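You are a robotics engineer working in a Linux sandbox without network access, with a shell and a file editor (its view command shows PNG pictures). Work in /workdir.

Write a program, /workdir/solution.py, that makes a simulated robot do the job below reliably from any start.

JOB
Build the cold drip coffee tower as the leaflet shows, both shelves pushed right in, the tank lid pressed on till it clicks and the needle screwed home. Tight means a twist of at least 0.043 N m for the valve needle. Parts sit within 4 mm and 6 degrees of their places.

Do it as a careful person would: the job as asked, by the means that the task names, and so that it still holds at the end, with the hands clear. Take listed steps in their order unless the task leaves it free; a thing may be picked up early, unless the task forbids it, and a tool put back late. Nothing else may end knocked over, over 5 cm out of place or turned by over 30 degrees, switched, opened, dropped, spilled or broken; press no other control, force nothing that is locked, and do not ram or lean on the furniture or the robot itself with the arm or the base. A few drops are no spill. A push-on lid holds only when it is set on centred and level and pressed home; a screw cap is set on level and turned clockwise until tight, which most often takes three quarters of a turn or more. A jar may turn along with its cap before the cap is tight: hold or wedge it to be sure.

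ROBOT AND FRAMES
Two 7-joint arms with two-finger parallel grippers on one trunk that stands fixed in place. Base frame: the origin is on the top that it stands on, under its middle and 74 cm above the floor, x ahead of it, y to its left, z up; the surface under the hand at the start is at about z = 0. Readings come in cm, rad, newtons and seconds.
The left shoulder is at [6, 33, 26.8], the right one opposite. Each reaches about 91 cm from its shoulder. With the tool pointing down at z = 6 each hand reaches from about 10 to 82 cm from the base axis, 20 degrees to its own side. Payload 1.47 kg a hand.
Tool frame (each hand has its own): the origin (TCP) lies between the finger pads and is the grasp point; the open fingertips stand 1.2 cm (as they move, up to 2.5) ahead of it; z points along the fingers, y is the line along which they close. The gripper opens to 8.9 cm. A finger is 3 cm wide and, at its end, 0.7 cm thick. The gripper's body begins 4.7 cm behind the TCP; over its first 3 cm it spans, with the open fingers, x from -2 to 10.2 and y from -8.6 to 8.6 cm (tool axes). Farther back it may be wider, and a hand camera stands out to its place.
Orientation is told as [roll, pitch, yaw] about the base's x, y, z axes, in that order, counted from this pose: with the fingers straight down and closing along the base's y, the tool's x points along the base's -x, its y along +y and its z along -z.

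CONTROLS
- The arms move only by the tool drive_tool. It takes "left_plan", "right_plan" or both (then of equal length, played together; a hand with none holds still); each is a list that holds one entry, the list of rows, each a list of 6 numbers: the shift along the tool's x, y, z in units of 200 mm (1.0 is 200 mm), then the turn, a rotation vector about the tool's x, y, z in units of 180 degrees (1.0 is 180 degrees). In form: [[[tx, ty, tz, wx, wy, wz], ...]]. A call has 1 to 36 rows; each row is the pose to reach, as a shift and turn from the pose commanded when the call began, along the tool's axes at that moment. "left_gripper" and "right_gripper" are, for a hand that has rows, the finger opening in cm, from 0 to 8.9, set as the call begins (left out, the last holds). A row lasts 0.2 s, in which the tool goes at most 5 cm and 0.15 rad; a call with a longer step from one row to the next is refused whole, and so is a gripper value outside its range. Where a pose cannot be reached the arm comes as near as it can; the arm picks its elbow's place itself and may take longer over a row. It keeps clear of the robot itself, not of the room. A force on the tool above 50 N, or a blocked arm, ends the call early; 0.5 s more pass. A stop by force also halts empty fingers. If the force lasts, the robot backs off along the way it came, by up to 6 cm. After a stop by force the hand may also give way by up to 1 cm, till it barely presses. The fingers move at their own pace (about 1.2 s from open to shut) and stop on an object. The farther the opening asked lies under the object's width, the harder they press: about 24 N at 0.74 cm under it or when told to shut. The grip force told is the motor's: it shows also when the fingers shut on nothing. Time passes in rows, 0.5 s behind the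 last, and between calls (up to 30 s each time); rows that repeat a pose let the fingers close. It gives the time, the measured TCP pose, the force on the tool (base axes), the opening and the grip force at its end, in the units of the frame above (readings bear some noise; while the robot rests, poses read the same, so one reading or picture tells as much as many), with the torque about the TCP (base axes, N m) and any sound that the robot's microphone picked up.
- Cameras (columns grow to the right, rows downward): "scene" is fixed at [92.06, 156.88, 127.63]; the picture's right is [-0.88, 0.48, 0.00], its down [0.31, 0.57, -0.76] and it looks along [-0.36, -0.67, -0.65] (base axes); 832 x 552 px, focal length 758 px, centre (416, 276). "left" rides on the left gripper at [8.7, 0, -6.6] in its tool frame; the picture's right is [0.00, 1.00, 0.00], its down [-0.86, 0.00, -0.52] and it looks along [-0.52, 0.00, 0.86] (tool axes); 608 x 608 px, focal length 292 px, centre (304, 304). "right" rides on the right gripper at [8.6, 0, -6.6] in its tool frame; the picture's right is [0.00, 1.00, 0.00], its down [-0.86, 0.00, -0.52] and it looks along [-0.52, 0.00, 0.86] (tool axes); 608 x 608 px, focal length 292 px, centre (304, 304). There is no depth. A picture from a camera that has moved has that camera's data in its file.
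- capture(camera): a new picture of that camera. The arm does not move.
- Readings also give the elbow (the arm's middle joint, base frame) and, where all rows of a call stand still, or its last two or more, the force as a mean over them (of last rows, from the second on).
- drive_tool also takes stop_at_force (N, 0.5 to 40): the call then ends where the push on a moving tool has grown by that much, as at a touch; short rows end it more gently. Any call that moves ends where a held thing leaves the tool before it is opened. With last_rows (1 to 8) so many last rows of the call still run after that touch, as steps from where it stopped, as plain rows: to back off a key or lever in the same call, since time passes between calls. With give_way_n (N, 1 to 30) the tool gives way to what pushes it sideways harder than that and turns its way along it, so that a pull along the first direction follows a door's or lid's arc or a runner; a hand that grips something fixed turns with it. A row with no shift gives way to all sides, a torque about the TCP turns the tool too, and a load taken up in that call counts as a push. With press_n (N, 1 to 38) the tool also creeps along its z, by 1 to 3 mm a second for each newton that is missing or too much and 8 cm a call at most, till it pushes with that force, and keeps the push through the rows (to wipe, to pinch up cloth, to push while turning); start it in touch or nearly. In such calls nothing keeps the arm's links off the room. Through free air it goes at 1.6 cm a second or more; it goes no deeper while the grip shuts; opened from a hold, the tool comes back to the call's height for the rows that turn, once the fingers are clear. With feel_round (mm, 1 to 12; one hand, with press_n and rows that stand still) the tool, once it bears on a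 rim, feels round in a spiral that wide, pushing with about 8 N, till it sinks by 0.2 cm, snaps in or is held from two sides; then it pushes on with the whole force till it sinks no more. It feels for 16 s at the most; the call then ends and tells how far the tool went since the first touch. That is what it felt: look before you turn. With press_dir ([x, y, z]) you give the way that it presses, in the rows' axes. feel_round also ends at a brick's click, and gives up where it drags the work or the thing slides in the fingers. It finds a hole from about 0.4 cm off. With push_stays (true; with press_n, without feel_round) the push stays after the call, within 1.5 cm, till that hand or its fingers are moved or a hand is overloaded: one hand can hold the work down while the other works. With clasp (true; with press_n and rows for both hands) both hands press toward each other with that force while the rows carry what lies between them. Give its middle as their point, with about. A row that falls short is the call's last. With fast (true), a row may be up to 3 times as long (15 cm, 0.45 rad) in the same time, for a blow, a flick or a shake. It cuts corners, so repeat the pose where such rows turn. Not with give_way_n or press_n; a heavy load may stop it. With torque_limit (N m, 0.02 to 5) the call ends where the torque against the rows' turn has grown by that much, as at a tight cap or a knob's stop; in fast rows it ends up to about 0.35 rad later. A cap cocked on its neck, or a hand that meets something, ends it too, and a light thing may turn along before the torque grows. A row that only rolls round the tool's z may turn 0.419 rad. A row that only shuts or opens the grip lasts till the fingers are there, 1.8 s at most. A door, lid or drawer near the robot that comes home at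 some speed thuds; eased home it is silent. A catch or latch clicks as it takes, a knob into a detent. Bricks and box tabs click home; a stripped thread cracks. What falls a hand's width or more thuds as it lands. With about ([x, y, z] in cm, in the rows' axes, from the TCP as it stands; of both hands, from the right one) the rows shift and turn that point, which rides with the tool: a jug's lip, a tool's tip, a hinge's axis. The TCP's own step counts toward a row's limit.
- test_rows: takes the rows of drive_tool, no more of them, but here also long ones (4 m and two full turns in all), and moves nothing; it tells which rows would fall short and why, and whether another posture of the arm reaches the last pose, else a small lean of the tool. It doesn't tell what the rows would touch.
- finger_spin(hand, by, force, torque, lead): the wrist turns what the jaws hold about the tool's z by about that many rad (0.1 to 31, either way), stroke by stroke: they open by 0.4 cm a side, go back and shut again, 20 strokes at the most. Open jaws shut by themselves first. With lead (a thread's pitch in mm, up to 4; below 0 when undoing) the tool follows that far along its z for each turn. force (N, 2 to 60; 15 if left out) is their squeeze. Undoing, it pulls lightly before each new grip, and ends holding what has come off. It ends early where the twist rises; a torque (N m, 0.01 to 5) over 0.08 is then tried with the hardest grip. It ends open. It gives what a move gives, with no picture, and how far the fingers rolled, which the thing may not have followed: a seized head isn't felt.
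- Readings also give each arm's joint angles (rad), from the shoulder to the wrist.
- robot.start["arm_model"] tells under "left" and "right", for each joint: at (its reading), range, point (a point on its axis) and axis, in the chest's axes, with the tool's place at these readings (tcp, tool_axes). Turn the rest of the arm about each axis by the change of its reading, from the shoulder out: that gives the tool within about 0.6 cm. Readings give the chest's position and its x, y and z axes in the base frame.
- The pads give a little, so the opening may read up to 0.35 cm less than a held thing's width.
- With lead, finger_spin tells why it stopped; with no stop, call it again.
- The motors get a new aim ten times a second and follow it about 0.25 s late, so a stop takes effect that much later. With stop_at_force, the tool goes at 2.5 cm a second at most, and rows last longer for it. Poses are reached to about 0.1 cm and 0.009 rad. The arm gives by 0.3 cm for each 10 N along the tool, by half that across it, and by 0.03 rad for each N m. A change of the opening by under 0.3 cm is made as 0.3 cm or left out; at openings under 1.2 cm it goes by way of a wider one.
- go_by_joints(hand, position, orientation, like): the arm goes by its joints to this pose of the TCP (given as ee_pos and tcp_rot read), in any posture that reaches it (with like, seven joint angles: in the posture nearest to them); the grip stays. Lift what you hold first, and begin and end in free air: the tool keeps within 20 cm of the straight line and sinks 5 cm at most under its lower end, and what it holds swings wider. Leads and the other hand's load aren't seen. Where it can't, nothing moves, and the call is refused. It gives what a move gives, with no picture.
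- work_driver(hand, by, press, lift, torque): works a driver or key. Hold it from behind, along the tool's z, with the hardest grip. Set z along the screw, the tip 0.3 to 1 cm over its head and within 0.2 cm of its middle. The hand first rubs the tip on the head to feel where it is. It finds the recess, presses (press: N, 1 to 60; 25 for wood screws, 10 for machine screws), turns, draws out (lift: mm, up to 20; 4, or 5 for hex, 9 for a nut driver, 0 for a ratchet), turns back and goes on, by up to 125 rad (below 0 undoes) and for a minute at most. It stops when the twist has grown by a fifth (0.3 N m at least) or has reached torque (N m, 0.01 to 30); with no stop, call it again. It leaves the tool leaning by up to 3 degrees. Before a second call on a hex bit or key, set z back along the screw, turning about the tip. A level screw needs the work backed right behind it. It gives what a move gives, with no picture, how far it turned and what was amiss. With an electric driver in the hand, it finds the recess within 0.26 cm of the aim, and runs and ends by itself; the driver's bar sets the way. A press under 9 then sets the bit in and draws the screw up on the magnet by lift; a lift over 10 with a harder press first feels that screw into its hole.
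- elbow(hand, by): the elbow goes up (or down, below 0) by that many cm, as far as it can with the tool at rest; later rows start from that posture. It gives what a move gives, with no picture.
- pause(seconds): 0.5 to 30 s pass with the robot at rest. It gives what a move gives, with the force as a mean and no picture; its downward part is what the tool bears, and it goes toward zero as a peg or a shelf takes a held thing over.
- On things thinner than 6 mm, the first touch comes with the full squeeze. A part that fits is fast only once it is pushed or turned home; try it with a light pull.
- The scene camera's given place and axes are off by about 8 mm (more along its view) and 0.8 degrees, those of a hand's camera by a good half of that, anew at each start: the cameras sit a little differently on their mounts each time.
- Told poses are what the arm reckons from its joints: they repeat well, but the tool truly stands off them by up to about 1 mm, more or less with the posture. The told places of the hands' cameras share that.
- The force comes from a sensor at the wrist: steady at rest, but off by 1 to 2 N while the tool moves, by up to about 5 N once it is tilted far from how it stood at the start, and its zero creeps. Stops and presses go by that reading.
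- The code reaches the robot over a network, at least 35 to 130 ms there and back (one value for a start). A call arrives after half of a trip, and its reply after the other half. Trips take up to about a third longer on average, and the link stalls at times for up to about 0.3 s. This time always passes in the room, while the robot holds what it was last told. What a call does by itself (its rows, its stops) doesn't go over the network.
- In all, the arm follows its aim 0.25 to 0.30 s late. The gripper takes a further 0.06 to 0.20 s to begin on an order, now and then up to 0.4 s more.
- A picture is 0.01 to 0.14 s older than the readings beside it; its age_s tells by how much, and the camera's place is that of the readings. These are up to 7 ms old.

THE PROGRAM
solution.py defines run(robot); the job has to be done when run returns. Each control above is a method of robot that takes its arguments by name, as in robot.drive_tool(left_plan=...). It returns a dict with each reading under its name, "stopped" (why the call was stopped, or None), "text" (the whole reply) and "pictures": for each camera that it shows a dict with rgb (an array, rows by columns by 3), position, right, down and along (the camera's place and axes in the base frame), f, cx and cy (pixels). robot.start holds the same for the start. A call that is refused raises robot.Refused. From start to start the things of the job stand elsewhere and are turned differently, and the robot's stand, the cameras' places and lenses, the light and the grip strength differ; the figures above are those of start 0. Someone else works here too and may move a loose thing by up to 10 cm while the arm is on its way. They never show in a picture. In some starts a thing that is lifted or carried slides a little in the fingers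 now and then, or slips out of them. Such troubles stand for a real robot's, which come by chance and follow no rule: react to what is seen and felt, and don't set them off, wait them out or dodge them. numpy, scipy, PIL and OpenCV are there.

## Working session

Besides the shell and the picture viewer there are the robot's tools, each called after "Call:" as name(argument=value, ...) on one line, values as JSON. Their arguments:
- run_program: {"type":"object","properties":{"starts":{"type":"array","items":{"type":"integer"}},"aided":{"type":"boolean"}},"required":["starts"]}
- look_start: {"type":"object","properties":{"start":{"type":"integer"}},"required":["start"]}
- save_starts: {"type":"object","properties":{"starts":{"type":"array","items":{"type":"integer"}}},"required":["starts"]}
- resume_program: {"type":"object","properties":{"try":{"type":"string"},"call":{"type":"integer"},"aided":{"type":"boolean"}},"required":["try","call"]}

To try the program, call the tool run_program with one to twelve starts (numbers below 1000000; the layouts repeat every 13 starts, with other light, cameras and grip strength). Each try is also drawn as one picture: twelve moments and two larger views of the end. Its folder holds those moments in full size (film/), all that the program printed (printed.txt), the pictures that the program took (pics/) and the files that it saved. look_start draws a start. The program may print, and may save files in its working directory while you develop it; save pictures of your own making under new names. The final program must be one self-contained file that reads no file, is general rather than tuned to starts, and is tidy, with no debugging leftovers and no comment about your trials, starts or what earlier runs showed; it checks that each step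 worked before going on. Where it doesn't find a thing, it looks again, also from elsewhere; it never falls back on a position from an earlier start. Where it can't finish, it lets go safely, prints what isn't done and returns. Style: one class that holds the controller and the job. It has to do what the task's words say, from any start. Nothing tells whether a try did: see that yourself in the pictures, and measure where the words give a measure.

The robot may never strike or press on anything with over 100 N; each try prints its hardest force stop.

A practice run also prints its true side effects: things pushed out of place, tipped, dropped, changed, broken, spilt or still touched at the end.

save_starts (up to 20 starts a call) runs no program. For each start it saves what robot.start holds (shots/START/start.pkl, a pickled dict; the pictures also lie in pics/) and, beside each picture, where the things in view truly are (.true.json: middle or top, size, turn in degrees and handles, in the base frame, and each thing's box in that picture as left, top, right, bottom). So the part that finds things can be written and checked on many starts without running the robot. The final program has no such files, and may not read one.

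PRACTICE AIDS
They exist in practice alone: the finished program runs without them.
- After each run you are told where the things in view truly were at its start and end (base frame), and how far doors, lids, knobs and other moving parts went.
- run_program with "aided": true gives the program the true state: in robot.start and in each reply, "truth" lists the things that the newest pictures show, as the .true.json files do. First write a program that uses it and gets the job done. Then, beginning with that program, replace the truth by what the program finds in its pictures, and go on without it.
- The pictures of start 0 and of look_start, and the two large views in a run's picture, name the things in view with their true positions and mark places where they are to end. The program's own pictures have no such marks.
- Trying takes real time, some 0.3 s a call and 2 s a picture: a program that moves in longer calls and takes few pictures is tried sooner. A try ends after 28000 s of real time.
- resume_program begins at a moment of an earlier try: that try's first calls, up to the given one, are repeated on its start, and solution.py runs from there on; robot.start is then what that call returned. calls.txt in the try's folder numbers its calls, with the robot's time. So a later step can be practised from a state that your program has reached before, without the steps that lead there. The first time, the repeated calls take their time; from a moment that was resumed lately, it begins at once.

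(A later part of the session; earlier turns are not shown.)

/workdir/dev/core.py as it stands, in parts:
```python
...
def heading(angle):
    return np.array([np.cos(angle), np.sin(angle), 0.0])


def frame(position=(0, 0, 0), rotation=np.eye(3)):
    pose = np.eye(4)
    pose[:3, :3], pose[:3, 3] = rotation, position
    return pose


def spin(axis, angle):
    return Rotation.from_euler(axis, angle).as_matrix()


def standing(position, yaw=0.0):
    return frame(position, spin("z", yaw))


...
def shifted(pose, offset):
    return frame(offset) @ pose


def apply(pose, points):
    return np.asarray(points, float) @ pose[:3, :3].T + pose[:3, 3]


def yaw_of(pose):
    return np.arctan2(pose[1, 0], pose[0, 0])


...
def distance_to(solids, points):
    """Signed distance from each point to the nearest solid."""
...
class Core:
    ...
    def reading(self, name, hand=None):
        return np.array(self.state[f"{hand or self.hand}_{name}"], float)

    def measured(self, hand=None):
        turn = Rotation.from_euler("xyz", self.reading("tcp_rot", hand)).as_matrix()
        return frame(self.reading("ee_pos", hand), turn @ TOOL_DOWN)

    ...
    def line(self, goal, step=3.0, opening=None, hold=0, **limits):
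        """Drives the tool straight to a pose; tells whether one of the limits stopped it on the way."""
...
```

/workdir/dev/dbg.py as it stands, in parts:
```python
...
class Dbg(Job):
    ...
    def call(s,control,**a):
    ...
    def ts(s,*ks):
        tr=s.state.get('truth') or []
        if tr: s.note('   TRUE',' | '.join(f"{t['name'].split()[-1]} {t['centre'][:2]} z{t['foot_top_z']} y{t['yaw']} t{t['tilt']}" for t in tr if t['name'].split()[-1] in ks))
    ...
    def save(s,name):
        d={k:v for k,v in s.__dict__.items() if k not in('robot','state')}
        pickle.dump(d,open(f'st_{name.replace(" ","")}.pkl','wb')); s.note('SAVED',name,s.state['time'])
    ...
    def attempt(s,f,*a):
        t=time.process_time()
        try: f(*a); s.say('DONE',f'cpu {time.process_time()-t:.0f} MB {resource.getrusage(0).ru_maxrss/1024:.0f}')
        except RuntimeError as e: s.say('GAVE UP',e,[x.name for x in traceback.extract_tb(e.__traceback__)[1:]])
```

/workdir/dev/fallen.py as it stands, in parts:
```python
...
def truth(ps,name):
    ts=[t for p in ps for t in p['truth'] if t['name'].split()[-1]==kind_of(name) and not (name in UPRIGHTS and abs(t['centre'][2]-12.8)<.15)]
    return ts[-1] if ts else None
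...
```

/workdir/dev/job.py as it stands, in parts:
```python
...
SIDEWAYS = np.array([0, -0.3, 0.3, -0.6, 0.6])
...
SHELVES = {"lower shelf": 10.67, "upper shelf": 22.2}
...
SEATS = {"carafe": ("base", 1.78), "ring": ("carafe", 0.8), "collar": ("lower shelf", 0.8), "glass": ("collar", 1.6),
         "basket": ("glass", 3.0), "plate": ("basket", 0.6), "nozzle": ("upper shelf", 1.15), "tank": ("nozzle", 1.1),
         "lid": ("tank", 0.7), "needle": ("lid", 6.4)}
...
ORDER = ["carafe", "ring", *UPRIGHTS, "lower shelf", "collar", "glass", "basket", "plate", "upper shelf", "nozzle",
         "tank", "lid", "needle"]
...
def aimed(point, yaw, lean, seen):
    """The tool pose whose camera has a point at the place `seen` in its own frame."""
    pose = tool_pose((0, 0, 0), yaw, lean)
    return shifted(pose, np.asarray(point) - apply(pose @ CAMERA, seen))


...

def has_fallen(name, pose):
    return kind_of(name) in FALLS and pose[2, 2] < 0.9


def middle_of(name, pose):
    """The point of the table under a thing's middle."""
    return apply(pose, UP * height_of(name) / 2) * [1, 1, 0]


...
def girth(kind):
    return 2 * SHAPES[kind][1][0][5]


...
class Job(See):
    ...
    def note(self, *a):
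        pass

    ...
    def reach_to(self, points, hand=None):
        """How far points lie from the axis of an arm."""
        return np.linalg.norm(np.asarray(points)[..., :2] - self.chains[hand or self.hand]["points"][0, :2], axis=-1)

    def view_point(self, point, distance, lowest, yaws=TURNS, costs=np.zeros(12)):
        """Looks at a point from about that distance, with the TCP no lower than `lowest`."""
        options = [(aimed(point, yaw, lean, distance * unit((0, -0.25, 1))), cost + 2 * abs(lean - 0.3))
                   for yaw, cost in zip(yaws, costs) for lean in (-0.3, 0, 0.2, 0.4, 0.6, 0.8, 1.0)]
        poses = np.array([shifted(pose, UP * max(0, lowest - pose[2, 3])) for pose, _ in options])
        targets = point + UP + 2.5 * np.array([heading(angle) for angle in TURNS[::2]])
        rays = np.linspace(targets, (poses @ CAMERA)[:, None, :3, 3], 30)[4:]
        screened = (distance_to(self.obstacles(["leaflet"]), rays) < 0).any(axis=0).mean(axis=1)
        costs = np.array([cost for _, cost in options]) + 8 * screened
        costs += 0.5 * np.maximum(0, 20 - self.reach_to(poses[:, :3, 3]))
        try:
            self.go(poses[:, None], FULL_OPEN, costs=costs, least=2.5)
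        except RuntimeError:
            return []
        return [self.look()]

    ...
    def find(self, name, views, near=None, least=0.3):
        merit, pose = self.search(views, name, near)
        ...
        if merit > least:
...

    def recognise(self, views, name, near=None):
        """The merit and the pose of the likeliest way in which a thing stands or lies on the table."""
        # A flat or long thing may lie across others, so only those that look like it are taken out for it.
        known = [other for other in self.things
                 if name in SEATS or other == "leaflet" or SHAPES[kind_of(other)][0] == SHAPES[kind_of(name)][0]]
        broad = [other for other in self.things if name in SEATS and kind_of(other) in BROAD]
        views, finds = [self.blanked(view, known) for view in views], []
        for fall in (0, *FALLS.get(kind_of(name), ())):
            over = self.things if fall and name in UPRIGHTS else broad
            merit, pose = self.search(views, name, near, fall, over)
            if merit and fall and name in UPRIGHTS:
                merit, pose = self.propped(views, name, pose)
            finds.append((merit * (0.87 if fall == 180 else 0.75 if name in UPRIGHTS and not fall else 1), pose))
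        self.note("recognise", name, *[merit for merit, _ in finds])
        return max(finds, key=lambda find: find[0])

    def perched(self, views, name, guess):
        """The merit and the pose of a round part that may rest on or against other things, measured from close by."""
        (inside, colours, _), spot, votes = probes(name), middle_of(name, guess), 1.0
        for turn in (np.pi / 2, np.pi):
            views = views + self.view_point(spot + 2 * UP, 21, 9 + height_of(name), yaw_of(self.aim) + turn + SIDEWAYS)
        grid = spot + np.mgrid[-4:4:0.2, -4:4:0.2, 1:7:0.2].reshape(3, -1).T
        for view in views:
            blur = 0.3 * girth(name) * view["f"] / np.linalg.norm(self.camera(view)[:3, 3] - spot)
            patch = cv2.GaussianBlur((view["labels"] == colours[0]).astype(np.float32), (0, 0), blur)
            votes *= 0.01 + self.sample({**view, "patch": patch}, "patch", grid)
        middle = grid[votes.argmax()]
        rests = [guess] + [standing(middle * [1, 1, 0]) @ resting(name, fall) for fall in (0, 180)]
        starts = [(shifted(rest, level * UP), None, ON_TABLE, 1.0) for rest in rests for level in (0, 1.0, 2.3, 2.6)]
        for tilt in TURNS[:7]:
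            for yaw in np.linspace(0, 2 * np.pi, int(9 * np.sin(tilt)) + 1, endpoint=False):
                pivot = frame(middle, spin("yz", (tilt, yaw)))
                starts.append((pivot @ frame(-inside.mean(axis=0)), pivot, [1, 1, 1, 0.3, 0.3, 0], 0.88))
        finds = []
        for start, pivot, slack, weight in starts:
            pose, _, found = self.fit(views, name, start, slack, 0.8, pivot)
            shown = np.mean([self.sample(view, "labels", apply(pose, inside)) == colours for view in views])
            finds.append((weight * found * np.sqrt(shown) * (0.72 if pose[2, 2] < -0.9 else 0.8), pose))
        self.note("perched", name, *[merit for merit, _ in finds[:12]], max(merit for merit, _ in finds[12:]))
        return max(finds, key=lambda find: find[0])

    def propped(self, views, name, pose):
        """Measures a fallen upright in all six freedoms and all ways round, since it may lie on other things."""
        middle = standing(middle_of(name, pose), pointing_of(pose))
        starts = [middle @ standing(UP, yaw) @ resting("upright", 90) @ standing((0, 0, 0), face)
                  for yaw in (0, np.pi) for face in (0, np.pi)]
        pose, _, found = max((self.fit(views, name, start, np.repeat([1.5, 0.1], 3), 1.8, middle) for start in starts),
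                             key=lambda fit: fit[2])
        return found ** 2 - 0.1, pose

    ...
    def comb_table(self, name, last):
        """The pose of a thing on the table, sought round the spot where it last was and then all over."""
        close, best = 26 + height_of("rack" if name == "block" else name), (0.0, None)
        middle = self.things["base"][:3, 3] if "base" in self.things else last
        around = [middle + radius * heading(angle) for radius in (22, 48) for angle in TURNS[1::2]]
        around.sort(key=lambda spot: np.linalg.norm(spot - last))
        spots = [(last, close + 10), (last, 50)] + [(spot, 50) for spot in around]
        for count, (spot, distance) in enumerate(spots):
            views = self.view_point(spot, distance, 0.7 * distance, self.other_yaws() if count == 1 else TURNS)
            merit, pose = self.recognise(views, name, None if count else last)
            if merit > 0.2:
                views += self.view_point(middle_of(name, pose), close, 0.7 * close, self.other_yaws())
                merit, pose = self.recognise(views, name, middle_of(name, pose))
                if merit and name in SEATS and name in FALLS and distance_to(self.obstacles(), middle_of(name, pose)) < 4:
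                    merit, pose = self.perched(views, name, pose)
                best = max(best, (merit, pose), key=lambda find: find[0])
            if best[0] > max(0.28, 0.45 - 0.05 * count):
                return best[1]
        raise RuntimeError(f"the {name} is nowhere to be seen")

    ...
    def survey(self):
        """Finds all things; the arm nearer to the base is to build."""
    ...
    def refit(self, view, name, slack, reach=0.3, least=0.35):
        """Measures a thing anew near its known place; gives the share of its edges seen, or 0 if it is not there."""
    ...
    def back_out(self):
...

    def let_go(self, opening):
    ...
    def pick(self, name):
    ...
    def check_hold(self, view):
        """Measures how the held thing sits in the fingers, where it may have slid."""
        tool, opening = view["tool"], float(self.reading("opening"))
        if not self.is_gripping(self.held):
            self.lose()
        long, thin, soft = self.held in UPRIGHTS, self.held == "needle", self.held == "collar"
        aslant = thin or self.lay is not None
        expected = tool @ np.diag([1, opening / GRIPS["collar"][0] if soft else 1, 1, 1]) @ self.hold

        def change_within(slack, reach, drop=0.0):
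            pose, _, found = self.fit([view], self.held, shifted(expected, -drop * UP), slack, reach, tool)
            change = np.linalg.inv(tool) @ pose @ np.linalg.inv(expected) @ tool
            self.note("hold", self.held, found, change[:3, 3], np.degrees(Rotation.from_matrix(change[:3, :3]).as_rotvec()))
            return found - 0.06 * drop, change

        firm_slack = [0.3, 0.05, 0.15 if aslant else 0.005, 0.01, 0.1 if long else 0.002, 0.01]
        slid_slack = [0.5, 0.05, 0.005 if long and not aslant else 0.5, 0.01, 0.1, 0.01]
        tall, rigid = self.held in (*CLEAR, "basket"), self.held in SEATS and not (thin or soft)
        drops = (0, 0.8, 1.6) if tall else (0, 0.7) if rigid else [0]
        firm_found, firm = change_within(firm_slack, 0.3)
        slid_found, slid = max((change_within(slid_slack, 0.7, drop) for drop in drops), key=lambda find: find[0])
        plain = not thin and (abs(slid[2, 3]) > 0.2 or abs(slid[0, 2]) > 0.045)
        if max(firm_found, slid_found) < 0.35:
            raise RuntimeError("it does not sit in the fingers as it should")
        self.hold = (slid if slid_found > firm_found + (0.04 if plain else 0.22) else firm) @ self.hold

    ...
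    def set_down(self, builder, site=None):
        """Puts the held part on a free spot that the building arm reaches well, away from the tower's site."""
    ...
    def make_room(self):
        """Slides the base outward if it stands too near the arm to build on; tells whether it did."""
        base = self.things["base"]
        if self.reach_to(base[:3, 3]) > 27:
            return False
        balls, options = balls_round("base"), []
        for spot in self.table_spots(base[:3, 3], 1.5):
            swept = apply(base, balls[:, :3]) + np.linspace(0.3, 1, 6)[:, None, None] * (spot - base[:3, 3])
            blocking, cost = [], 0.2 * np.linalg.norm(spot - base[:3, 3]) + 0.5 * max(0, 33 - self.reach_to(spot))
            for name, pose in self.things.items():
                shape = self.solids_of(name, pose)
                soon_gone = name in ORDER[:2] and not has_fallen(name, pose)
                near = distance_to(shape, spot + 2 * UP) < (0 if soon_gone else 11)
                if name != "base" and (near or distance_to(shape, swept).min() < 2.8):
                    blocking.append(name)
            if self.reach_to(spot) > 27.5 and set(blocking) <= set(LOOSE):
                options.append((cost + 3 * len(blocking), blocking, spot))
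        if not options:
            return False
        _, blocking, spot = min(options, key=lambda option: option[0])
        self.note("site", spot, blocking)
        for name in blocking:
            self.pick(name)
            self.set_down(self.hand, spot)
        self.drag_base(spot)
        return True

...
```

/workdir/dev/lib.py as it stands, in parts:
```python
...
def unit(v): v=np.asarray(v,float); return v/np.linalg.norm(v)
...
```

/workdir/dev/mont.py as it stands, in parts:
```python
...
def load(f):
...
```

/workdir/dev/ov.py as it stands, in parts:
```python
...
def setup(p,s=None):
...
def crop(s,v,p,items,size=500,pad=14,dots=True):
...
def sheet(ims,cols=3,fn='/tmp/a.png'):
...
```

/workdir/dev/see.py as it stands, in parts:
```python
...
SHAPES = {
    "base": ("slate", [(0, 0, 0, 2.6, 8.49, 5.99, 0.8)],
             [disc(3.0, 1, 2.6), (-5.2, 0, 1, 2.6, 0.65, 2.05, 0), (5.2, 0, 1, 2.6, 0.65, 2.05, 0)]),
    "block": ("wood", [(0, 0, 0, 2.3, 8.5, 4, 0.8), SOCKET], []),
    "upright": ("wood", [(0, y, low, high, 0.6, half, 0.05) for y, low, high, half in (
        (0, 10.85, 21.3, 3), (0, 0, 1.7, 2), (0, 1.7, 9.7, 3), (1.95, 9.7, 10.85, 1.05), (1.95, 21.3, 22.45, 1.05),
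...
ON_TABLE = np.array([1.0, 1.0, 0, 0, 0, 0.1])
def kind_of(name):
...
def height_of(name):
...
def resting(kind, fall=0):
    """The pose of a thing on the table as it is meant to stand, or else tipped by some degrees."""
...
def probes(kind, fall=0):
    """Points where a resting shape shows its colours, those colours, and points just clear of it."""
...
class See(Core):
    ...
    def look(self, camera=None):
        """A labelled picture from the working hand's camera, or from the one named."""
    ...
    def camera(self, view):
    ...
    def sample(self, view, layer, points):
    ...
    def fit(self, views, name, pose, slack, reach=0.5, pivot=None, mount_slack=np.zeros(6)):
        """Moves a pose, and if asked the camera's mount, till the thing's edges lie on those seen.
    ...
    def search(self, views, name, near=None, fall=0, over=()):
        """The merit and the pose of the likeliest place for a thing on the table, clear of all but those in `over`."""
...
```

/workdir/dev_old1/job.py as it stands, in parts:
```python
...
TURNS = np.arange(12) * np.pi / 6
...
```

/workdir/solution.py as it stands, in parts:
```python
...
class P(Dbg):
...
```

```bash
cd /workdir; python3 - <<'E'
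p='/workdir/dev/job.py'; s=open(p).read()
old=s[s.index("                soon_gone = "):s.index("                    blocking.append(name)")]
new='''                upset = name in SEATS and not np.allclose(pose[2], resting(name)[2], atol=0.1)
                near = distance_to(shape, spot + 2 * UP) < (0 if name in ORDER[:2] else 11)
                if name != "base" and (upset or near or distance_to(shape, swept).min() < 2.8):
'''
s=s.replace(old,new)
open(p,'w').write(s)
E
cat > dev/perch.py <<'E'
import sys
sys.path.insert(0,'/workdir/dev')
from dbg import *
def run(robot):
    s=Dbg(robot); s.attempt(go,s)
def go(s):
    views=s.survey(); s.save('surveyed'); rng=np.random.default_rng(int(abs(s.things['base'][0,3])*1000)+5)
    shelf=min(SHELVES,key=lambda n:abs(s.reach_to(s.things[n][:3,3])-40))
    for name in rng.permutation(['basket','plate','nozzle','collar','lid','ring']).tolist()+['glass','tank']:
        try:
            on=shelf if rng.random()<.55 else 'base'
            _,_,_,top,hx,hy,_=SHAPES[kind_of(on)][1][0]
            spot=apply(s.things[on],(rng.uniform(-1,1)*(hx+1),rng.uniform(-1,1)*(hy+1),0))
            s.pick(name); h=rng.uniform(4,9)
            s.go([[standing(spot+(top+h)*UP,y)@np.linalg.inv(s.hold)] for y in TURNS],FULL_OPEN,least=1)
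            w=float(s.reading('opening')); s.astray[name]=s.measured()@s.hold; s.held=None; s.load=np.zeros((0,4))
            s.line(shifted(s.aim,1*heading(rng.uniform(0,6.3))+UP),step=1.,opening=min(8.9,w+3))
            s.call('pause',seconds=2); s.note('DROP',name,'on',on,spot)
        except RuntimeError as e:
            s.note('ERR',name,e); s.back_out()
            if s.held: s.let_go(8.9)
            continue
        for k in range(4):
            try:
                if not s.held: s.pick(name)
                if s.lay is None: s.check_hold(s.look())
                s.set_down(s.hand)
                if name not in s.astray:
                    s.refit(s.look(),name,[.5,.5,0,0,0,0]); s.ts(name); s.note('RECOVERED',name,k); break
            except RuntimeError as e:
                s.note('ERR',name,e); s.back_out()
                if 'nowhere' in str(e): break
        else:
            s.note('UNRECOVERED',name)
            if s.held: s.let_go(8.9)
E
cp dev/perch.py solution.py
```

```text
(no output)
```

Call:
run_program(starts=[158,159,160,161], aided=true)

```text
start 158: the program ran to its end; ended at 1446 s after 737 calls; force stops 0; side effects: tower collar on the floor; picture: runs/080_start158/film.png
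truly, at the start (base frame, cm): slate base middle [30.6, 20.1, 1.3], turned 2.0 degrees; slotted upright middle [29.4, -2.9, 12.8], turned 110.0 degrees; slotted shelf middle [49.6, 17.3, 0.5], turned 8.0 degrees; slotted upright middle [27.6, 2.3, 12.8], turned 110.0 degrees; slotted shelf middle [51.3, -6.6, 0.5], turned 118.0 degrees; coffee carafe middle [39.0, 75.4, 3.6], turned 79.0 degrees; funnel ring middle [39.4, 47.5, 0.9], turned 169.0 degrees; rubber collar middle [51.3, 42.2, 0.9], turned 56.0 degrees; brew glass middle [47.1, 30.2, 3.1], turned 164.0 degrees; coffee basket middle [26.7, 33.0, 2.0], turned -71.0 degrees; shower plate middle [41.1, 39.5, 1.2], turned -30.0 degrees; drip nozzle middle [55.6, 30.1, 1.2], turned -18.0 degrees; water tank middle [30.2, 58.6, 3.6], turned 75.0 degrees; tank lid middle [52.7, 65.9, 0.8], turned -63.0 degrees; valve needle middle [36.5, 30.6, 0.8], turned 2.0 degrees; parts block middle [27.6, 2.3, 2.3], turned 110.0 degrees
truly, at the end (base frame, cm): slate base middle [30.6, 20.1, 1.3], turned 2.0 degrees; slotted upright middle [29.4, -2.9, 12.8], turned 110.0 degrees; slotted shelf middle [49.0, 17.3, 0.5], turned 5.0 degrees; slotted upright middle [27.6, 2.3, 12.8], turned 110.0 degrees; slotted shelf middle [51.3, -6.6, 0.5], turned 118.0 degrees; coffee carafe middle [39.0, 75.4, 3.6], turned 79.0 degrees; funnel ring middle [41.1, 51.6, 0.9], turned 167.0 degrees; rubber collar middle [58.1, 38.6, -73.1], turned -134.0 degrees; brew glass middle [51.5, 34.1, 3.1], turned -64.0 degrees; coffee basket middle [41.2, 41.1, 2.0], turned -66.0 degrees; shower plate middle [51.7, 55.1, 1.2], turned 175.0 degrees; drip nozzle middle [41.0, 62.1, 1.2], turned 14.0 degrees; water tank middle [30.6, -14.9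, 3.6], turned -9.0 degrees; tank lid middle [41.6, 5.5, 0.8], turned -156.0 degrees; valve needle middle [36.5, 30.6, 0.8], turned 2.0 degrees; parts block middle [27.6, 2.3, 2.3], turned 110.0 degrees
#440 !! drive_tool heard: thud, thud
#441 !! pause heard: thud
#735 DONE cpu 430 MB 399

start 159: the program ran to its end; ended at 1079 s after 583 calls; force stops 0; side effects: none; picture: runs/080_start159/film.png
truly, at the start (base frame, cm): slate base middle [24.1, 24.6, 1.3], turned 40.0 degrees; slotted upright middle [19.3, -3.9, 12.8], turned 69.0 degrees; slotted shelf middle [48.3, 13.9, 0.5], turned 8.0 degrees; slotted upright middle [21.3, 1.2, 12.8], turned 69.0 degrees; slotted shelf middle [35.2, -16.5, 0.5], turned 163.0 degrees; coffee carafe middle [30.4, 43.7, 3.6], turned -33.0 degrees; funnel ring middle [46.8, 40.3, 0.9], turned 170.0 degrees; rubber collar middle [40.2, 56.0, 0.9], turned -9.0 degrees; brew glass middle [53.5, 51.8, 3.1], turned -137.0 degrees; coffee basket middle [25.1, 54.2, 2.0], turned -32.0 degrees; shower plate middle [42.5, 23.9, 1.2], turned 1.0 degrees; drip nozzle middle [40.3, 64.4, 1.2], turned -174.0 degrees; water tank middle [27.5, 65.5, 3.6], turned -89.0 degrees; tank lid middle [54.9, 64.6, 0.8], turned -177.0 degrees; valve needle middle [20.4, 41.7, 0.8], turned 144.0 degrees; leaflet middle [3.9, 64.3, 13.3], turned 83.0 degrees
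truly, at the end (base frame, cm): slate base middle [24.1, 24.6, 1.3], turned 40.0 degrees; slotted upright middle [19.3, -3.9, 12.8], turned 69.0 degrees; slotted shelf middle [48.6, 13.8, 0.5], turned 7.0 degrees; slotted upright middle [21.3, 1.2, 12.8], turned 69.0 degrees; slotted shelf middle [35.2, -16.5, 0.5], turned 163.0 degrees; coffee carafe middle [30.4, 43.7, 3.6], turned -33.0 degrees; funnel ring middle [49.7, 21.6, 0.9], turned 136.0 degrees; rubber collar middle [41.0, 59.7, 0.9], turned -5.0 degrees; brew glass middle [53.4, 51.8, 3.1], turned -136.0 degrees; coffee basket middle [45.1, 34.9, 2.0], turned -101.0 degrees; shower plate middle [41.6, 45.4, 1.2], turned 52.0 degrees; drip nozzle middle [41.6, 0.3, 1.2], turned 122.0 degrees; water tank middle [24.0, 59.6, 3.6], turned 177.0 degrees; tank lid middle [23.7, 24.6, 2.3], turned -99.0 degrees; valve needle middle [20.4, 41.7, 0.8], turned 144.0 degrees; leaflet middle [3.9, 64.3, 13.3], turned 83.0 degrees
#334 !! drive_tool heard: thud
#539 !! drive_tool heard: thud
#583 DONE cpu 315 MB 394

start 160: the program ran to its end; ended at 1150 s after 571 calls; force stops 0; side effects: none; picture: runs/080_start160/film.png
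truly, at the start (base frame, cm): slate base middle [36.2, 22.2, 1.3], turned -105.0 degrees; slotted upright middle [20.9, -0.3, 12.8], turned 29.0 degrees; slotted shelf middle [46.8, -0.9, 0.5], turned 128.0 degrees; slotted upright middle [25.7, 2.4, 12.8], turned 29.0 degrees; slotted shelf middle [11.7, -18.4, 0.5], turned -84.0 degrees; coffee carafe middle [65.1, 24.2, 3.6], turned 122.0 degrees; funnel ring middle [60.4, 30.9, 0.9], turned 132.0 degrees; rubber collar middle [60.0, 16.5, 0.9], turned 101.0 degrees; brew glass middle [48.7, 37.1, 3.1], turned -32.0 degrees; coffee basket middle [51.5, 28.0, 2.0], turned 41.0 degrees; shower plate middle [55.1, 6.1, 1.2], turned -46.0 degrees; drip nozzle middle [72.7, 40.1, 1.2], turned -119.0 degrees; water tank middle [57.4, 42.7, 3.6], turned 177.0 degrees; tank lid middle [75.8, 29.8, 0.8], turned 19.0 degrees; valve needle middle [32.8, -11.1, 0.8], turned -137.0 degrees; parts block middle [25.7, 2.4, 2.3], turned 29.0 degrees
truly, at the end (base frame, cm): slate base middle [36.2, 22.2, 1.3], turned -105.0 degrees; slotted upright middle [20.9, -0.3, 12.8], turned 28.0 degrees; slotted shelf middle [46.8, -0.9, 0.5], turned 128.0 degrees; slotted upright middle [25.7, 2.3, 12.8], turned 29.0 degrees; slotted shelf middle [11.7, -19.0, 0.5], turned -85.0 degrees; coffee carafe middle [65.1, 24.2, 3.6], turned 122.0 degrees; funnel ring middle [29.8, 12.3, 1.6], turned 67.0 degrees; rubber collar middle [57.1, 18.5, 0.9], turned 101.0 degrees; brew glass middle [53.6, 32.7, 3.1], turned -114.0 degrees; coffee basket middle [40.0, 43.8, 2.0], turned 71.0 degrees; shower plate middle [50.1, 11.6, 1.2], turned -18.0 degrees; drip nozzle middle [25.6, -16.3, 1.2], turned -71.0 degrees; water tank middle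 [50.3, 43.3, 3.6], turned -165.0 degrees; tank lid middle [53.6, 53.6, 0.8], turned 93.0 degrees; valve needle middle [32.8, -11.1, 0.8], turned -137.0 degrees; leaflet middle [38.9, 64.6, 13.3], turned 34.0 degrees
#571 DONE cpu 358 MB 404

start 161: the program ran to its end; ended at 1174 s after 570 calls; force stops 0; side effects: none; picture: runs/080_start161/film.png
truly, at the start (base frame, cm): slate base middle [37.0, 19.4, 1.3], turned 48.0 degrees; slotted upright middle [8.2, 7.1, 12.8], turned 15.0 degrees; slotted shelf middle [42.5, 0.4, 0.5], turned 120.0 degrees; slotted upright middle [13.5, 8.5, 12.8], turned 15.0 degrees; slotted shelf middle [25.7, -11.2, 0.5], turned -133.0 degrees; coffee carafe middle [51.1, 35.5, 3.6], turned 137.0 degrees; funnel ring middle [48.4, 12.4, 0.9], turned -51.0 degrees; rubber collar middle [22.4, 27.2, 0.9], turned 14.0 degrees; brew glass middle [60.2, 14.7, 3.1], turned 30.0 degrees; coffee basket middle [61.1, 27.8, 2.0], turned -34.0 degrees; shower plate middle [71.8, 24.5, 1.2], turned -67.0 degrees; drip nozzle middle [52.2, 24.6, 1.2], turned -46.0 degrees; water tank middle [55.7, 49.6, 3.6], turned -139.0 degrees; tank lid middle [73.6, 36.6, 0.8], turned 77.0 degrees; valve needle middle [16.6, -5.2, 0.8], turned 116.0 degrees; parts block middle [13.5, 8.5, 2.3], turned 15.0 degrees
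truly, at the end (base frame, cm): slate base middle [37.0, 19.4, 1.3], turned 48.0 degrees; slotted upright middle [8.2, 7.1, 12.8], turned 15.0 degrees; slotted shelf middle [42.4, 0.5, 0.5], turned 121.0 degrees; slotted upright middle [13.5, 8.5, 12.8], turned 15.0 degrees; slotted shelf middle [25.7, -11.2, 0.5], turned -133.0 degrees; coffee carafe middle [51.3, 35.8, 3.6], turned 136.0 degrees; funnel ring middle [61.4, 40.4, 0.9], turned -142.0 degrees; rubber collar middle [39.9, 22.0, 3.5], turned 40.0 degrees; brew glass middle [60.3, 14.7, 3.1], turned 28.0 degrees; coffee basket middle [47.3, 31.0, 2.0], turned -36.0 degrees; shower plate middle [70.3, 28.0, 1.2], turned -74.0 degrees; drip nozzle middle [40.5, 36.9, 1.2], turned -167.0 degrees; water tank middle [53.3, 49.7, 3.7], turned -133.0 degrees; tank lid middle [49.4, 0.3, 0.8], turned 155.0 degrees; valve needle middle [16.6, -5.2, 0.8], turned 116.0 degrees; leaflet middle [43.2, 63.6, 13.3], turned 43.0 degrees
#241 !! drive_tool heard: thud
#254 !! drive_tool heard: thud
#559 !! drive_tool heard: thud
#570 !! drive_tool heard: thud
#570 DONE cpu 465 MB 395
```

```bash
cd /workdir; cat > dev/psum.py <<'E'
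import sys,glob,re
for f in sorted(glob.glob(f'/workdir/runs/{sys.argv[1]}*/log.txt')):
    L=open(f).read().split('\n'); out=''
    for i,l in enumerate(L):
        w=l.split()
        if ' DROP ' in l: out+=f'\n{f.split("/")[-2][9:]} {w[0]} {w[2]} on {w[4]}:'
        elif not out: continue
        elif ' hunted ' in l:
            m=re.search(r'\[(\S+) (\S+) (\S+) \S+ t(\S+)\]',l); t=re.search(r'\[(\S+), (\S+)\] z\[(\S+), (\S+)\] \S+ t(\d+)',L[i+1])
            out+=f' H(z{float(m.group(3)):.1f} t{float(m.group(4)):.0f}'+(f'|zc{(float(t.group(3))+float(t.group(4)))/2:.1f} t{t.group(5)})' if t else ')')
        elif ' ERR ' in l: out+=' E:'+' '.join(w[3:])[-22:]
        elif ' missed ' in l: out+=' miss'
        elif ' grip ' in l: out+=' G'
        elif 'RECOVERED' in l: out+=' '+w[1][:5]+(' t'+L[i-1].split(' t')[-1] if 'TRUE' in L[i-1] else '')
    print(out[1:])
E
python3 dev/psum.py 080 | cut -c1-260
```

```text
158 #68 ring on lower: H(z1.0 t0|zc1.9 t0) G RECOV t0 G
158 #107 plate on lower: H(z1.9 t34|zc1.2 t143) G H(z0.0 t0|zc1.2 t0) G RECOV t0 G
158 #181 nozzle on base: H(z3.4 t57|zc2.2 t54) G H(z2.3 t0) G H(z0.0 t0|zc1.1 t0) G RECOV t0 G
158 #345 basket on lower: H(z0.8 t2|zc3.0 t0) G RECOV t0 G
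158 #398 lid on base: H(z2.3 t0|zc3.4 t0) G RECOV t0 G
158 #441 collar on lower: E: is nowhere to be seen G
158 #606 glass on lower: H(z1.3 t59|zc2.9 t59) G RECOV t0 H(z0.0 t0|zc3.5 t0) G
158 #675 tank on base: H(z7.1 t0|zc3.5 t180) G H(z2.9 t90|zc2.9 t90) G RECOV t0
159 #71 lid on base: H(z3.9 t90|zc2.9 t36) G miss E: is nowhere to be seen G
159 #269 nozzle on lower: H(z1.0 t0|zc2.1 t0) G RECOV t0 G
159 #308 ring on lower: H(z0.0 t0|zc1.4 t13) G E:e fingers as it should E:e fingers as it should E:e fingers as it should E:e fingers as it should UNREC G
159 #349 basket on lower: H(z1.0 t0|zc3.0 t0) G RECOV t0 G
159 #394 collar on lower: H(z0.8 t24|zc1.8 t36) G miss H(z0.0 t0|zc1.8 t30) G RECOV t0 G
159 #457 plate on lower: H(z2.3 t37|zc1.2 t180) G H(z2.3 t37|zc1.2 t143) G H(z0.0 t0|zc1.2 t0) G RECOV t0 G E:s no room for the hand G
159 #555 tank on base: H(z2.9 t90|zc2.9 t90) G RECOV t0
160 #60 basket on upper: H(z1.0 t0|zc3.0 t0) G RECOV t0 G
160 #123 lid on base: H(z2.9 t90|zc3.0 t90) G H(z0.0 t0|zc0.8 t0) G RECOV t0 G
160 #193 plate on base: H(z2.6 t0|zc3.8 t0) G RECOV t0 G
160 #242 collar on upper: H(z1.0 t0|zc1.9 t0) G RECOV t0 G
160 #286 nozzle on upper: H(z0.7 t28|zc1.9 t29) G H(z0.0 t0|zc1.1 t0) G RECOV t0 G
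160 #352 ring on base: H(z1.0 t0|zc2.3 t44) H(z0.0 t0|zc2.3 t44) E: posture reaches there E: posture reaches there E: posture reaches there E: posture reaches there UNREC G
160 #469 glass on upper: H(z0.0 t0|zc3.0 t0) G RECOV t0 G
160 #545 tank on base: H(z2.9 t90|zc2.9 t90) G RECOV t0
161 #57 ring on upper: H(z1.0 t0|zc1.9 t0) G RECOV t0 G
161 #101 lid on upper: H(z1.0 t0|zc1.4 t18) miss H(z0.0 t0|zc1.4 t18) H(z0.0 t0|zc1.4 t18) H(z0.0 t0|zc1.4 t18) H(z0.0 t0|zc1.4 t18) H(z0.0 t0|zc1.4 t18) E:t could not be gripped H(z0.0 t0|zc1.4 t18) H(z0.0 t0|zc1.4 t18) G E:e fingers as it should E:e fingers 
161 #255 nozzle on base: H(z1.6 t88|zc2.2 t52) G H(z0.0 t0|zc1.1 t0) G RECOV t0 G
161 #369 collar on base: H(z2.6 t90|zc3.5 t0) E: posture reaches there E: posture reaches there E: posture reaches there E: posture reaches there UNREC G
161 #410 basket on base: E: is nowhere to be seen G E:s no room for the hand G E:s no room for the hand
```

```bash
cd /workdir; cat > dev/rec3.py <<'E'
"""perched() on saved four-view hunts"""
import sys,os; os.environ['OMP_NUM_THREADS']='1'; sys.path.insert(0,'/workdir/dev')
from fallen import *
import time
from multiprocessing import Pool
def pcases():
    for f in sorted(glob.glob('/workdir/runs/08[0-9]*/log.txt')):
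        run=f.split('/')[-2]; vs=sorted(int(x[-7:-4]) for x in glob.glob(os.path.dirname(f)+'/v*.pkl')); seen={}
        for m in re.finditer(r'#(\d+) perched (\w+)',open(f).read()):
            calls=[c for c in vs if c<=int(m.group(1))][-4:]; t=truth([load(run,c) for c in calls],m.group(2))
            if not t or t['centre'][2]<0: continue
            k=(m.group(2),tuple(np.round(t['centre']))); seen[k]=seen.get(k,0)+1
            if seen[k]<=1: yield run,m.group(2),calls,t
def prepare(c):
    run,name,calls,t=c; cv2.setNumThreads(1)
    s=None; vs=[]; ps=[load(run,k) for k in calls]
    for p in ps: s,v=setup(p,s); vs.append(v)
    s.things.pop(name,None); s.held=None
    return s,vs,ps
def guess(c):
    s,vs,ps=prepare(c); return c,s.recognise(vs[:2],c[1],np.array(c[3]['centre'])*[1,1,0]+(1,1,0))[1]
def one(cg):
    c,g=cg; run,name,calls,t=c; s,vs,ps=prepare(c); cen=np.array(t['centre'])
    if g is None: return None
    notes=[]; s.note=lambda *a: notes.append(f'{max(a[2:-1]):.2f}/{a[-1]:.2f}')
    more=[[vs[2]],[vs[3]]]; s.view_point=lambda *a: more.pop(0) if more else []
    t0=time.process_time(); m,pose=s.perched(vs[:2],name,g)
    tilt=np.degrees(np.arccos(np.clip(pose[2,2],-1,1))); err=np.linalg.norm(apply(pose,UP*height_of(name)/2)-cen)
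    bad=abs(tilt-t['tilt'])>6 or err>0.45 or m<0.3
    return f"{run[9:]} {calls[-1]} {name} z{cen[2]} t{t['tilt']}->{tilt:.0f} m{m:.2f} e{err:.1f} {notes[-1]} {time.process_time()-t0:.0f}s"+' BAD'*int(bad),crop(s,vs[-1],ps[-1],[(name,pose)],200) if bad else None,m
if __name__=='__main__':
    with Pool(2) as P:
        if not os.path.exists('/workdir/dev/pcases.pkl'): pickle.dump(P.map(guess,list(pcases()),1),open('/workdir/dev/pcases.pkl','wb'))
        R_=[r for r in P.map(one,pickle.load(open('/workdir/dev/pcases.pkl','rb')),1) if r]
    print('\n'.join(r[0] for r in R_ if len(sys.argv)>1 or 'BAD' in r[0])); print(sum('BAD' in r[0] for r in R_),'bad of',len(R_),'good merits',np.percentile([r[2] for r in R_ if 'BAD' not in r[0]],[0,20,50]).round(2))
    ims=[r[1] for r in R_ if r[1] is not None]
    if ims: sheet(ims,6)
E
time python3 dev/rec3.py
```

```text
158 193 nozzle z2.2 t54->90 m0.30 e0.8 0.30/0.28 11s BAD
158 617 glass z2.8 t59->79 m0.43 e0.5 0.40/0.43 13s BAD
159 320 ring z1.4 t13->0 m0.55 e0.6 0.55/0.21 9s BAD
159 404 collar z1.8 t36->24 m0.49 e0.3 0.45/0.49 12s BAD
159 424 collar z1.7 t30->0 m0.54 e0.8 0.54/0.52 10s BAD
160 370 ring z2.3 t44->0 m0.29 e1.5 0.29/0.26 11s BAD
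160 495 glass z3.1 t0->0 m0.22 e0.1 0.22/0.17 8s BAD
161 114 lid z1.5 t18->0 m0.52 e0.3 0.52/0.06 5s BAD
161 266 nozzle z2.2 t52->17 m0.34 e1.0 0.33/0.34 9s BAD
161 436 basket z2.0 t180->98 m0.06 e9.0 0.03/0.06 7s BAD
10 bad of 24 good merits [0.41 0.58 0.63]
real	3m26.359s
user	6m29.396s
sys	0m6.680s
```

View /tmp/a.png

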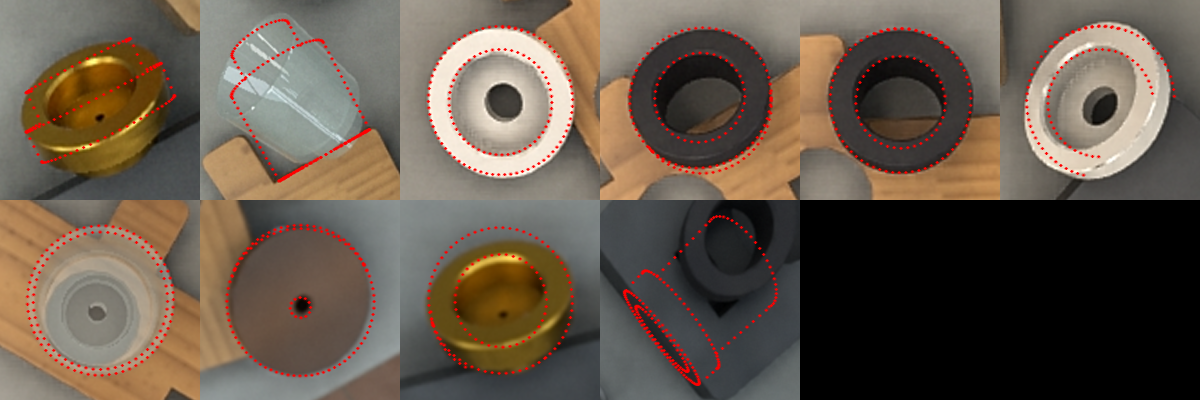

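```bash
cd /workdir; python3 - <<'E'
p='/workdir/dev/job.py'; s=open(p).read()
old=s[s.index("    def perched(self"):s.index("    def propped(self")]
new='''    def perched(self, views, name, guess):
        """The merit and the pose of a round part that may rest on or against other things, seen from a slant."""
        (inside, colours, _), spot, votes = probes(name), middle_of(name, guess), 1.0
        for turn in (np.pi / 2, np.pi):
            yaws = yaw_of(self.aim) + turn + 2 * SIDEWAYS
            views = views + self.view_point(spot + 2 * UP, 22, 9 + height_of(name), yaws, 3 * np.abs(SIDEWAYS), -0.3)
        grid = spot + np.mgrid[-4:4:0.2, -4:4:0.2, 1:7:0.2].reshape(3, -1).T
        for view in views:
            blur = 0.3 * girth(name) * view["f"] / np.linalg.norm(self.camera(view)[:3, 3] - spot)
            patch = cv2.GaussianBlur((view["labels"] == colours[0]).astype(np.float32), (0, 0), blur)
            votes *= 0.01 + self.sample({**view, "patch": patch}, "patch", grid)
        middle, centre = grid[votes.argmax()], frame(inside.mean(axis=0))

        def settled(start, free):
            slack, pivot = ([1, 1, 1, 0.3, 0.3, 0], start @ centre) if free else (ON_TABLE, None)
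            pose, _, found = self.fit(views, name, start, slack, 0.8, pivot)
            shown = np.mean([self.sample(view, "labels", apply(pose, inside)) == colours for view in views])
            return found * np.sqrt(shown) * (0.72 if pose[2, 2] < -0.9 else 0.8) * (0.9 if free else 1), pose

        def tipped(pivot, tilts):
            turns = [(tilt, yaw) for tilt in tilts for yaw in np.arange(0, 6, 0.7 / max(np.sin(tilt), 0.1))]
            return [settled(pivot @ frame(rotation=spin("yz", turn)) @ np.linalg.inv(centre), True) for turn in turns]

        rests = [guess] + [standing(middle * [1, 1, 0]) @ resting(name, fall) for fall in (0, 180)]
        finds = [settled(shifted(rest, level * UP), False) for rest in rests for level in (0, 1.0, 2.3, 2.6)]
        finds += tipped(frame(middle), TURNS[:7])
        for _ in range(3):
            finds += tipped(likeliest(finds)[1] @ centre, (0, 0.4))
        self.note("perched", name, *[merit for merit, _ in finds[:12]], likeliest(finds[12:])[0])
        return likeliest(finds)

'''
s=s.replace(old,new)
s=s.replace('''def has_fallen(name, pose):''','''def likeliest(finds):
    """Of some pairs of a merit and a thing, the one of most merit."""
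    return max(finds, key=lambda find: find[0])


def has_fallen(name, pose):''')
s=s.replace("        return max(finds, key=lambda find: find[0])\n\n    def perched","        return likeliest(finds)\n\n    def perched")
s=s.replace("best = max(best, (merit, pose), key=lambda find: find[0])","best = likeliest([best, (merit, pose)])")
s=s.replace("max((change_within(slid_slack, 0.7, drop) for drop in drops), key=lambda find: find[0])","likeliest(change_within(slid_slack, 0.7, drop) for drop in drops)")
s=s.replace('''    def view_point(self, point, distance, lowest, yaws=TURNS, costs=np.zeros(12)):
        """Looks at a point from about that distance, with the TCP no lower than `lowest`."""
        options = [(aimed(point, yaw, lean, distance * unit((0, -0.25, 1))), cost + 2 * abs(lean - 0.3))''','''    def view_point(self, point, distance, lowest, yaws=TURNS, costs=np.zeros(12), best_lean=0.3):
        """Looks at a point from about that distance, with the TCP no lower than `lowest`."""
        options = [(aimed(point, yaw, lean, distance * unit((0, -0.25, 1))), cost + 2 * abs(lean - best_lean))''')
open(p,'w').write(s)
E
grep -n "likeliest" dev/job.py | cut -c1-130; time python3 dev/rec3.py
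```

```text
62:def likeliest(finds):
181:        """The merit and the pose of the likeliest way in which a thing stands or lies on the table."""
194:        return likeliest(finds)
223:            finds += tipped(likeliest(finds)[1] @ centre, (0, 0.4))
224:        self.note("perched", name, *[merit for merit, _ in finds[:12]], likeliest(finds[12:])[0])
225:        return likeliest(finds)
303:                best = likeliest([best, (merit, pose)])
556:        slid_found, slid = likeliest(change_within(slid_slack, 0.7, drop) for drop in drops)
158 193 nozzle z2.2 t54->90 m0.30 e0.8 0.30/0.30 16s BAD
158 617 glass z2.8 t59->79 m0.44 e0.5 0.40/0.44 21s BAD
159 424 collar z1.7 t30->0 m0.54 e0.8 0.54/0.53 14s BAD
160 495 glass z3.1 t0->6 m0.26 e0.3 0.22/0.26 13s BAD
161 114 lid z1.5 t18->7 m0.59 e0.2 0.52/0.59 7s BAD
161 436 basket z2.0 t180->102 m0.08 e8.8 0.03/0.08 11s BAD
6 bad of 24 good merits [0.42 0.54 0.61]
real	3m18.173s
user	6m23.661s
sys	0m2.509s
```

```bash
cd /workdir; python3 - <<'E'
p='/workdir/dev/perch.py'; s=open(p).read()
s=s.replace("*1000)+5)","*1000)+11)")
s=s.replace("                if s.lay is None: s.check_hold(s.look())\n","                if s.lay is None and k==0: s.check_hold(s.look())\n")
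s=s.replace("h=rng.uniform(4,9)","h=rng.uniform(4,7)")
open(p,'w').write(s)
E
cp dev/perch.py solution.py
```

```text
(no output)
```

Call:
run_program(starts=[157,159,161], aided=true)

```text
start 157: the program ran to its end; ended at 1075 s after 589 calls; force stops 0; side effects: none; picture: runs/081_start157/film.png
truly, at the start (base frame, cm): slate base middle [24.9, 31.5, 1.3], turned 25.0 degrees; slotted upright middle [21.5, -4.2, 12.8], turned 94.0 degrees; slotted shelf middle [37.5, 10.2, 0.5], turned 79.0 degrees; slotted upright middle [21.1, 1.3, 12.8], turned 94.0 degrees; slotted shelf middle [39.8, -12.3, 0.5], turned 145.0 degrees; coffee carafe middle [42.0, 47.2, 3.6], turned -91.0 degrees; funnel ring middle [54.2, 8.1, 0.9], turned -158.0 degrees; rubber collar middle [53.0, 56.1, 0.9], turned 90.0 degrees; brew glass middle [25.2, 47.5, 3.1], turned 45.0 degrees; coffee basket middle [50.2, 23.9, 2.0], turned -178.0 degrees; shower plate middle [50.5, 65.0, 1.2], turned -103.0 degrees; drip nozzle middle [47.2, 39.7, 1.2], turned -88.0 degrees; water tank middle [27.9, 69.9, 3.6], turned 172.0 degrees; tank lid middle [39.4, 64.2, 0.8], turned -151.0 degrees; valve needle middle [23.9, 17.3, 0.8], turned 4.0 degrees; parts block middle [21.1, 1.3, 2.3], turned 94.0 degrees
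truly, at the end (base frame, cm): slate base middle [24.9, 31.5, 1.3], turned 25.0 degrees; slotted upright middle [21.5, -4.2, 12.8], turned 94.0 degrees; slotted shelf middle [37.5, 10.2, 0.5], turned 81.0 degrees; slotted upright middle [21.1, 1.3, 12.8], turned 94.0 degrees; slotted shelf middle [39.8, -12.3, 0.5], turned 145.0 degrees; coffee carafe middle [42.0, 47.2, 3.6], turned -91.0 degrees; funnel ring middle [52.9, 14.0, 0.9], turned -144.0 degrees; rubber collar middle [52.8, 52.5, 0.9], turned 142.0 degrees; brew glass middle [28.3, 56.0, 3.1], turned 108.0 degrees; coffee basket middle [45.8, 24.7, 2.0], turned -136.0 degrees; shower plate middle [45.9, 0.2, 1.2], turned 40.0 degrees; drip nozzle middle [53.0, 38.5, 1.2], turned -86.0 degrees; water tank middle [28.3, 70.1, 3.6], turned 39.0 degrees; tank lid middle [42.4, 66.6, 0.8], turned -98.0 degrees; valve needle middle [23.9, 17.3, 0.8], turned 4.0 degrees; leaflet middle [9.1, 66.0, 13.3], turned 90.0 degrees
#589 DONE cpu 302 MB 404

start 159: the program ran to its end; ended at 1101 s after 593 calls; force stops 0; side effects: none; picture: runs/081_start159/film.png
truly, at the start (base frame, cm): slate base middle [24.1, 24.6, 1.3], turned 40.0 degrees; slotted upright middle [19.3, -3.9, 12.8], turned 69.0 degrees; slotted shelf middle [48.3, 13.9, 0.5], turned 8.0 degrees; slotted upright middle [21.3, 1.2, 12.8], turned 69.0 degrees; slotted shelf middle [35.2, -16.5, 0.5], turned 163.0 degrees; coffee carafe middle [30.4, 43.7, 3.6], turned -33.0 degrees; funnel ring middle [46.8, 40.3, 0.9], turned 170.0 degrees; rubber collar middle [40.2, 56.0, 0.9], turned -9.0 degrees; brew glass middle [53.5, 51.8, 3.1], turned -137.0 degrees; coffee basket middle [25.1, 54.2, 2.0], turned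 -32.0 degrees; shower plate middle [42.5, 23.9, 1.2], turned 1.0 degrees; drip nozzle middle [40.3, 64.4, 1.2], turned -174.0 degrees; water tank middle [27.5, 65.5, 3.6], turned -89.0 degrees; tank lid middle [54.9, 64.6, 0.8], turned -177.0 degrees; valve needle middle [20.4, 41.7, 0.8], turned 144.0 degrees; leaflet middle [3.9, 64.3, 13.3], turned 83.0 degrees
truly, at the end (base frame, cm): slate base middle [24.1, 24.6, 1.3], turned 40.0 degrees; slotted upright middle [19.3, -3.9, 12.8], turned 69.0 degrees; slotted shelf middle [48.3, 13.8, 0.5], turned 7.0 degrees; slotted upright middle [21.3, 1.2, 12.8], turned 69.0 degrees; slotted shelf middle [35.2, -16.5, 0.5], turned 163.0 degrees; coffee carafe middle [30.5, 43.7, 3.6], turned -33.0 degrees; funnel ring middle [52.3, 38.5, 0.9], turned -48.0 degrees; rubber collar middle [38.0, 59.6, 0.9], turned 17.0 degrees; brew glass middle [41.5, 45.6, 3.1], turned 11.0 degrees; coffee basket middle [34.9, 6.9, 2.0], turned -32.0 degrees; shower plate middle [48.6, 28.0, 1.2], turned 1.0 degrees; drip nozzle middle [41.5, 0.1, 1.2], turned 129.0 degrees; water tank middle [24.0, 63.2, 3.6], turned -58.0 degrees; tank lid middle [48.6, 63.1, 0.8], turned 158.0 degrees; valve needle middle [20.4, 41.7, 0.8], turned 144.0 degrees; leaflet middle [3.9, 64.3, 13.3], turned 83.0 degrees
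#593 DONE cpu 296 MB 398

start 161: the program ran to its end; ended at 906 s after 481 calls; force stops 0; side effects: none; picture: runs/081_start161/film.png
truly, at the start (base frame, cm): slate base middle [37.0, 19.4, 1.3], turned 48.0 degrees; slotted upright middle [8.2, 7.1, 12.8], turned 15.0 degrees; slotted shelf middle [42.5, 0.4, 0.5], turned 120.0 degrees; slotted upright middle [13.5, 8.5, 12.8], turned 15.0 degrees; slotted shelf middle [25.7, -11.2, 0.5], turned -133.0 degrees; coffee carafe middle [51.1, 35.5, 3.6], turned 137.0 degrees; funnel ring middle [48.4, 12.4, 0.9], turned -51.0 degrees; rubber collar middle [22.4, 27.2, 0.9], turned 14.0 degrees; brew glass middle [60.2, 14.7, 3.1], turned 30.0 degrees; coffee basket middle [61.1, 27.8, 2.0], turned -34.0 degrees; shower plate middle [71.8, 24.5, 1.2], turned -67.0 degrees; drip nozzle middle [52.2, 24.6, 1.2], turned -46.0 degrees; water tank middle [55.7, 49.6, 3.6], turned -139.0 degrees; tank lid middle [73.6, 36.6, 0.8], turned 77.0 degrees; valve needle middle [16.6, -5.2, 0.8], turned 116.0 degrees; parts block middle [13.5, 8.5, 2.3], turned 15.0 degrees
truly, at the end (base frame, cm): slate base middle [37.0, 19.4, 1.3], turned 48.0 degrees; slotted upright middle [8.2, 7.1, 12.8], turned 15.0 degrees; slotted shelf middle [42.6, 0.3, 0.5], turned 120.0 degrees; slotted upright middle [13.5, 8.5, 12.8], turned 15.0 degrees; slotted shelf middle [25.7, -11.2, 0.5], turned -133.0 degrees; coffee carafe middle [51.1, 35.5, 3.6], turned 137.0 degrees; funnel ring middle [40.5, 37.0, 0.9], turned -61.0 degrees; rubber collar middle [37.9, 19.1, 3.1], turned -142.0 degrees; brew glass middle [57.9, 19.4, 3.1], turned 66.0 degrees; coffee basket middle [61.4, 30.1, 2.0], turned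 -59.0 degrees; shower plate middle [48.3, 28.3, 1.2], turned -25.0 degrees; drip nozzle middle [51.0, 9.0, 1.2], turned -78.0 degrees; water tank middle [51.0, 47.5, 3.6], turned 134.0 degrees; tank lid middle [61.4, 40.4, 0.8], turned 54.0 degrees; valve needle middle [16.6, -5.2, 0.8], turned 116.0 degrees; leaflet middle [43.2, 63.6, 13.3], turned 43.0 degrees
#481 DONE cpu 278 MB 390
```

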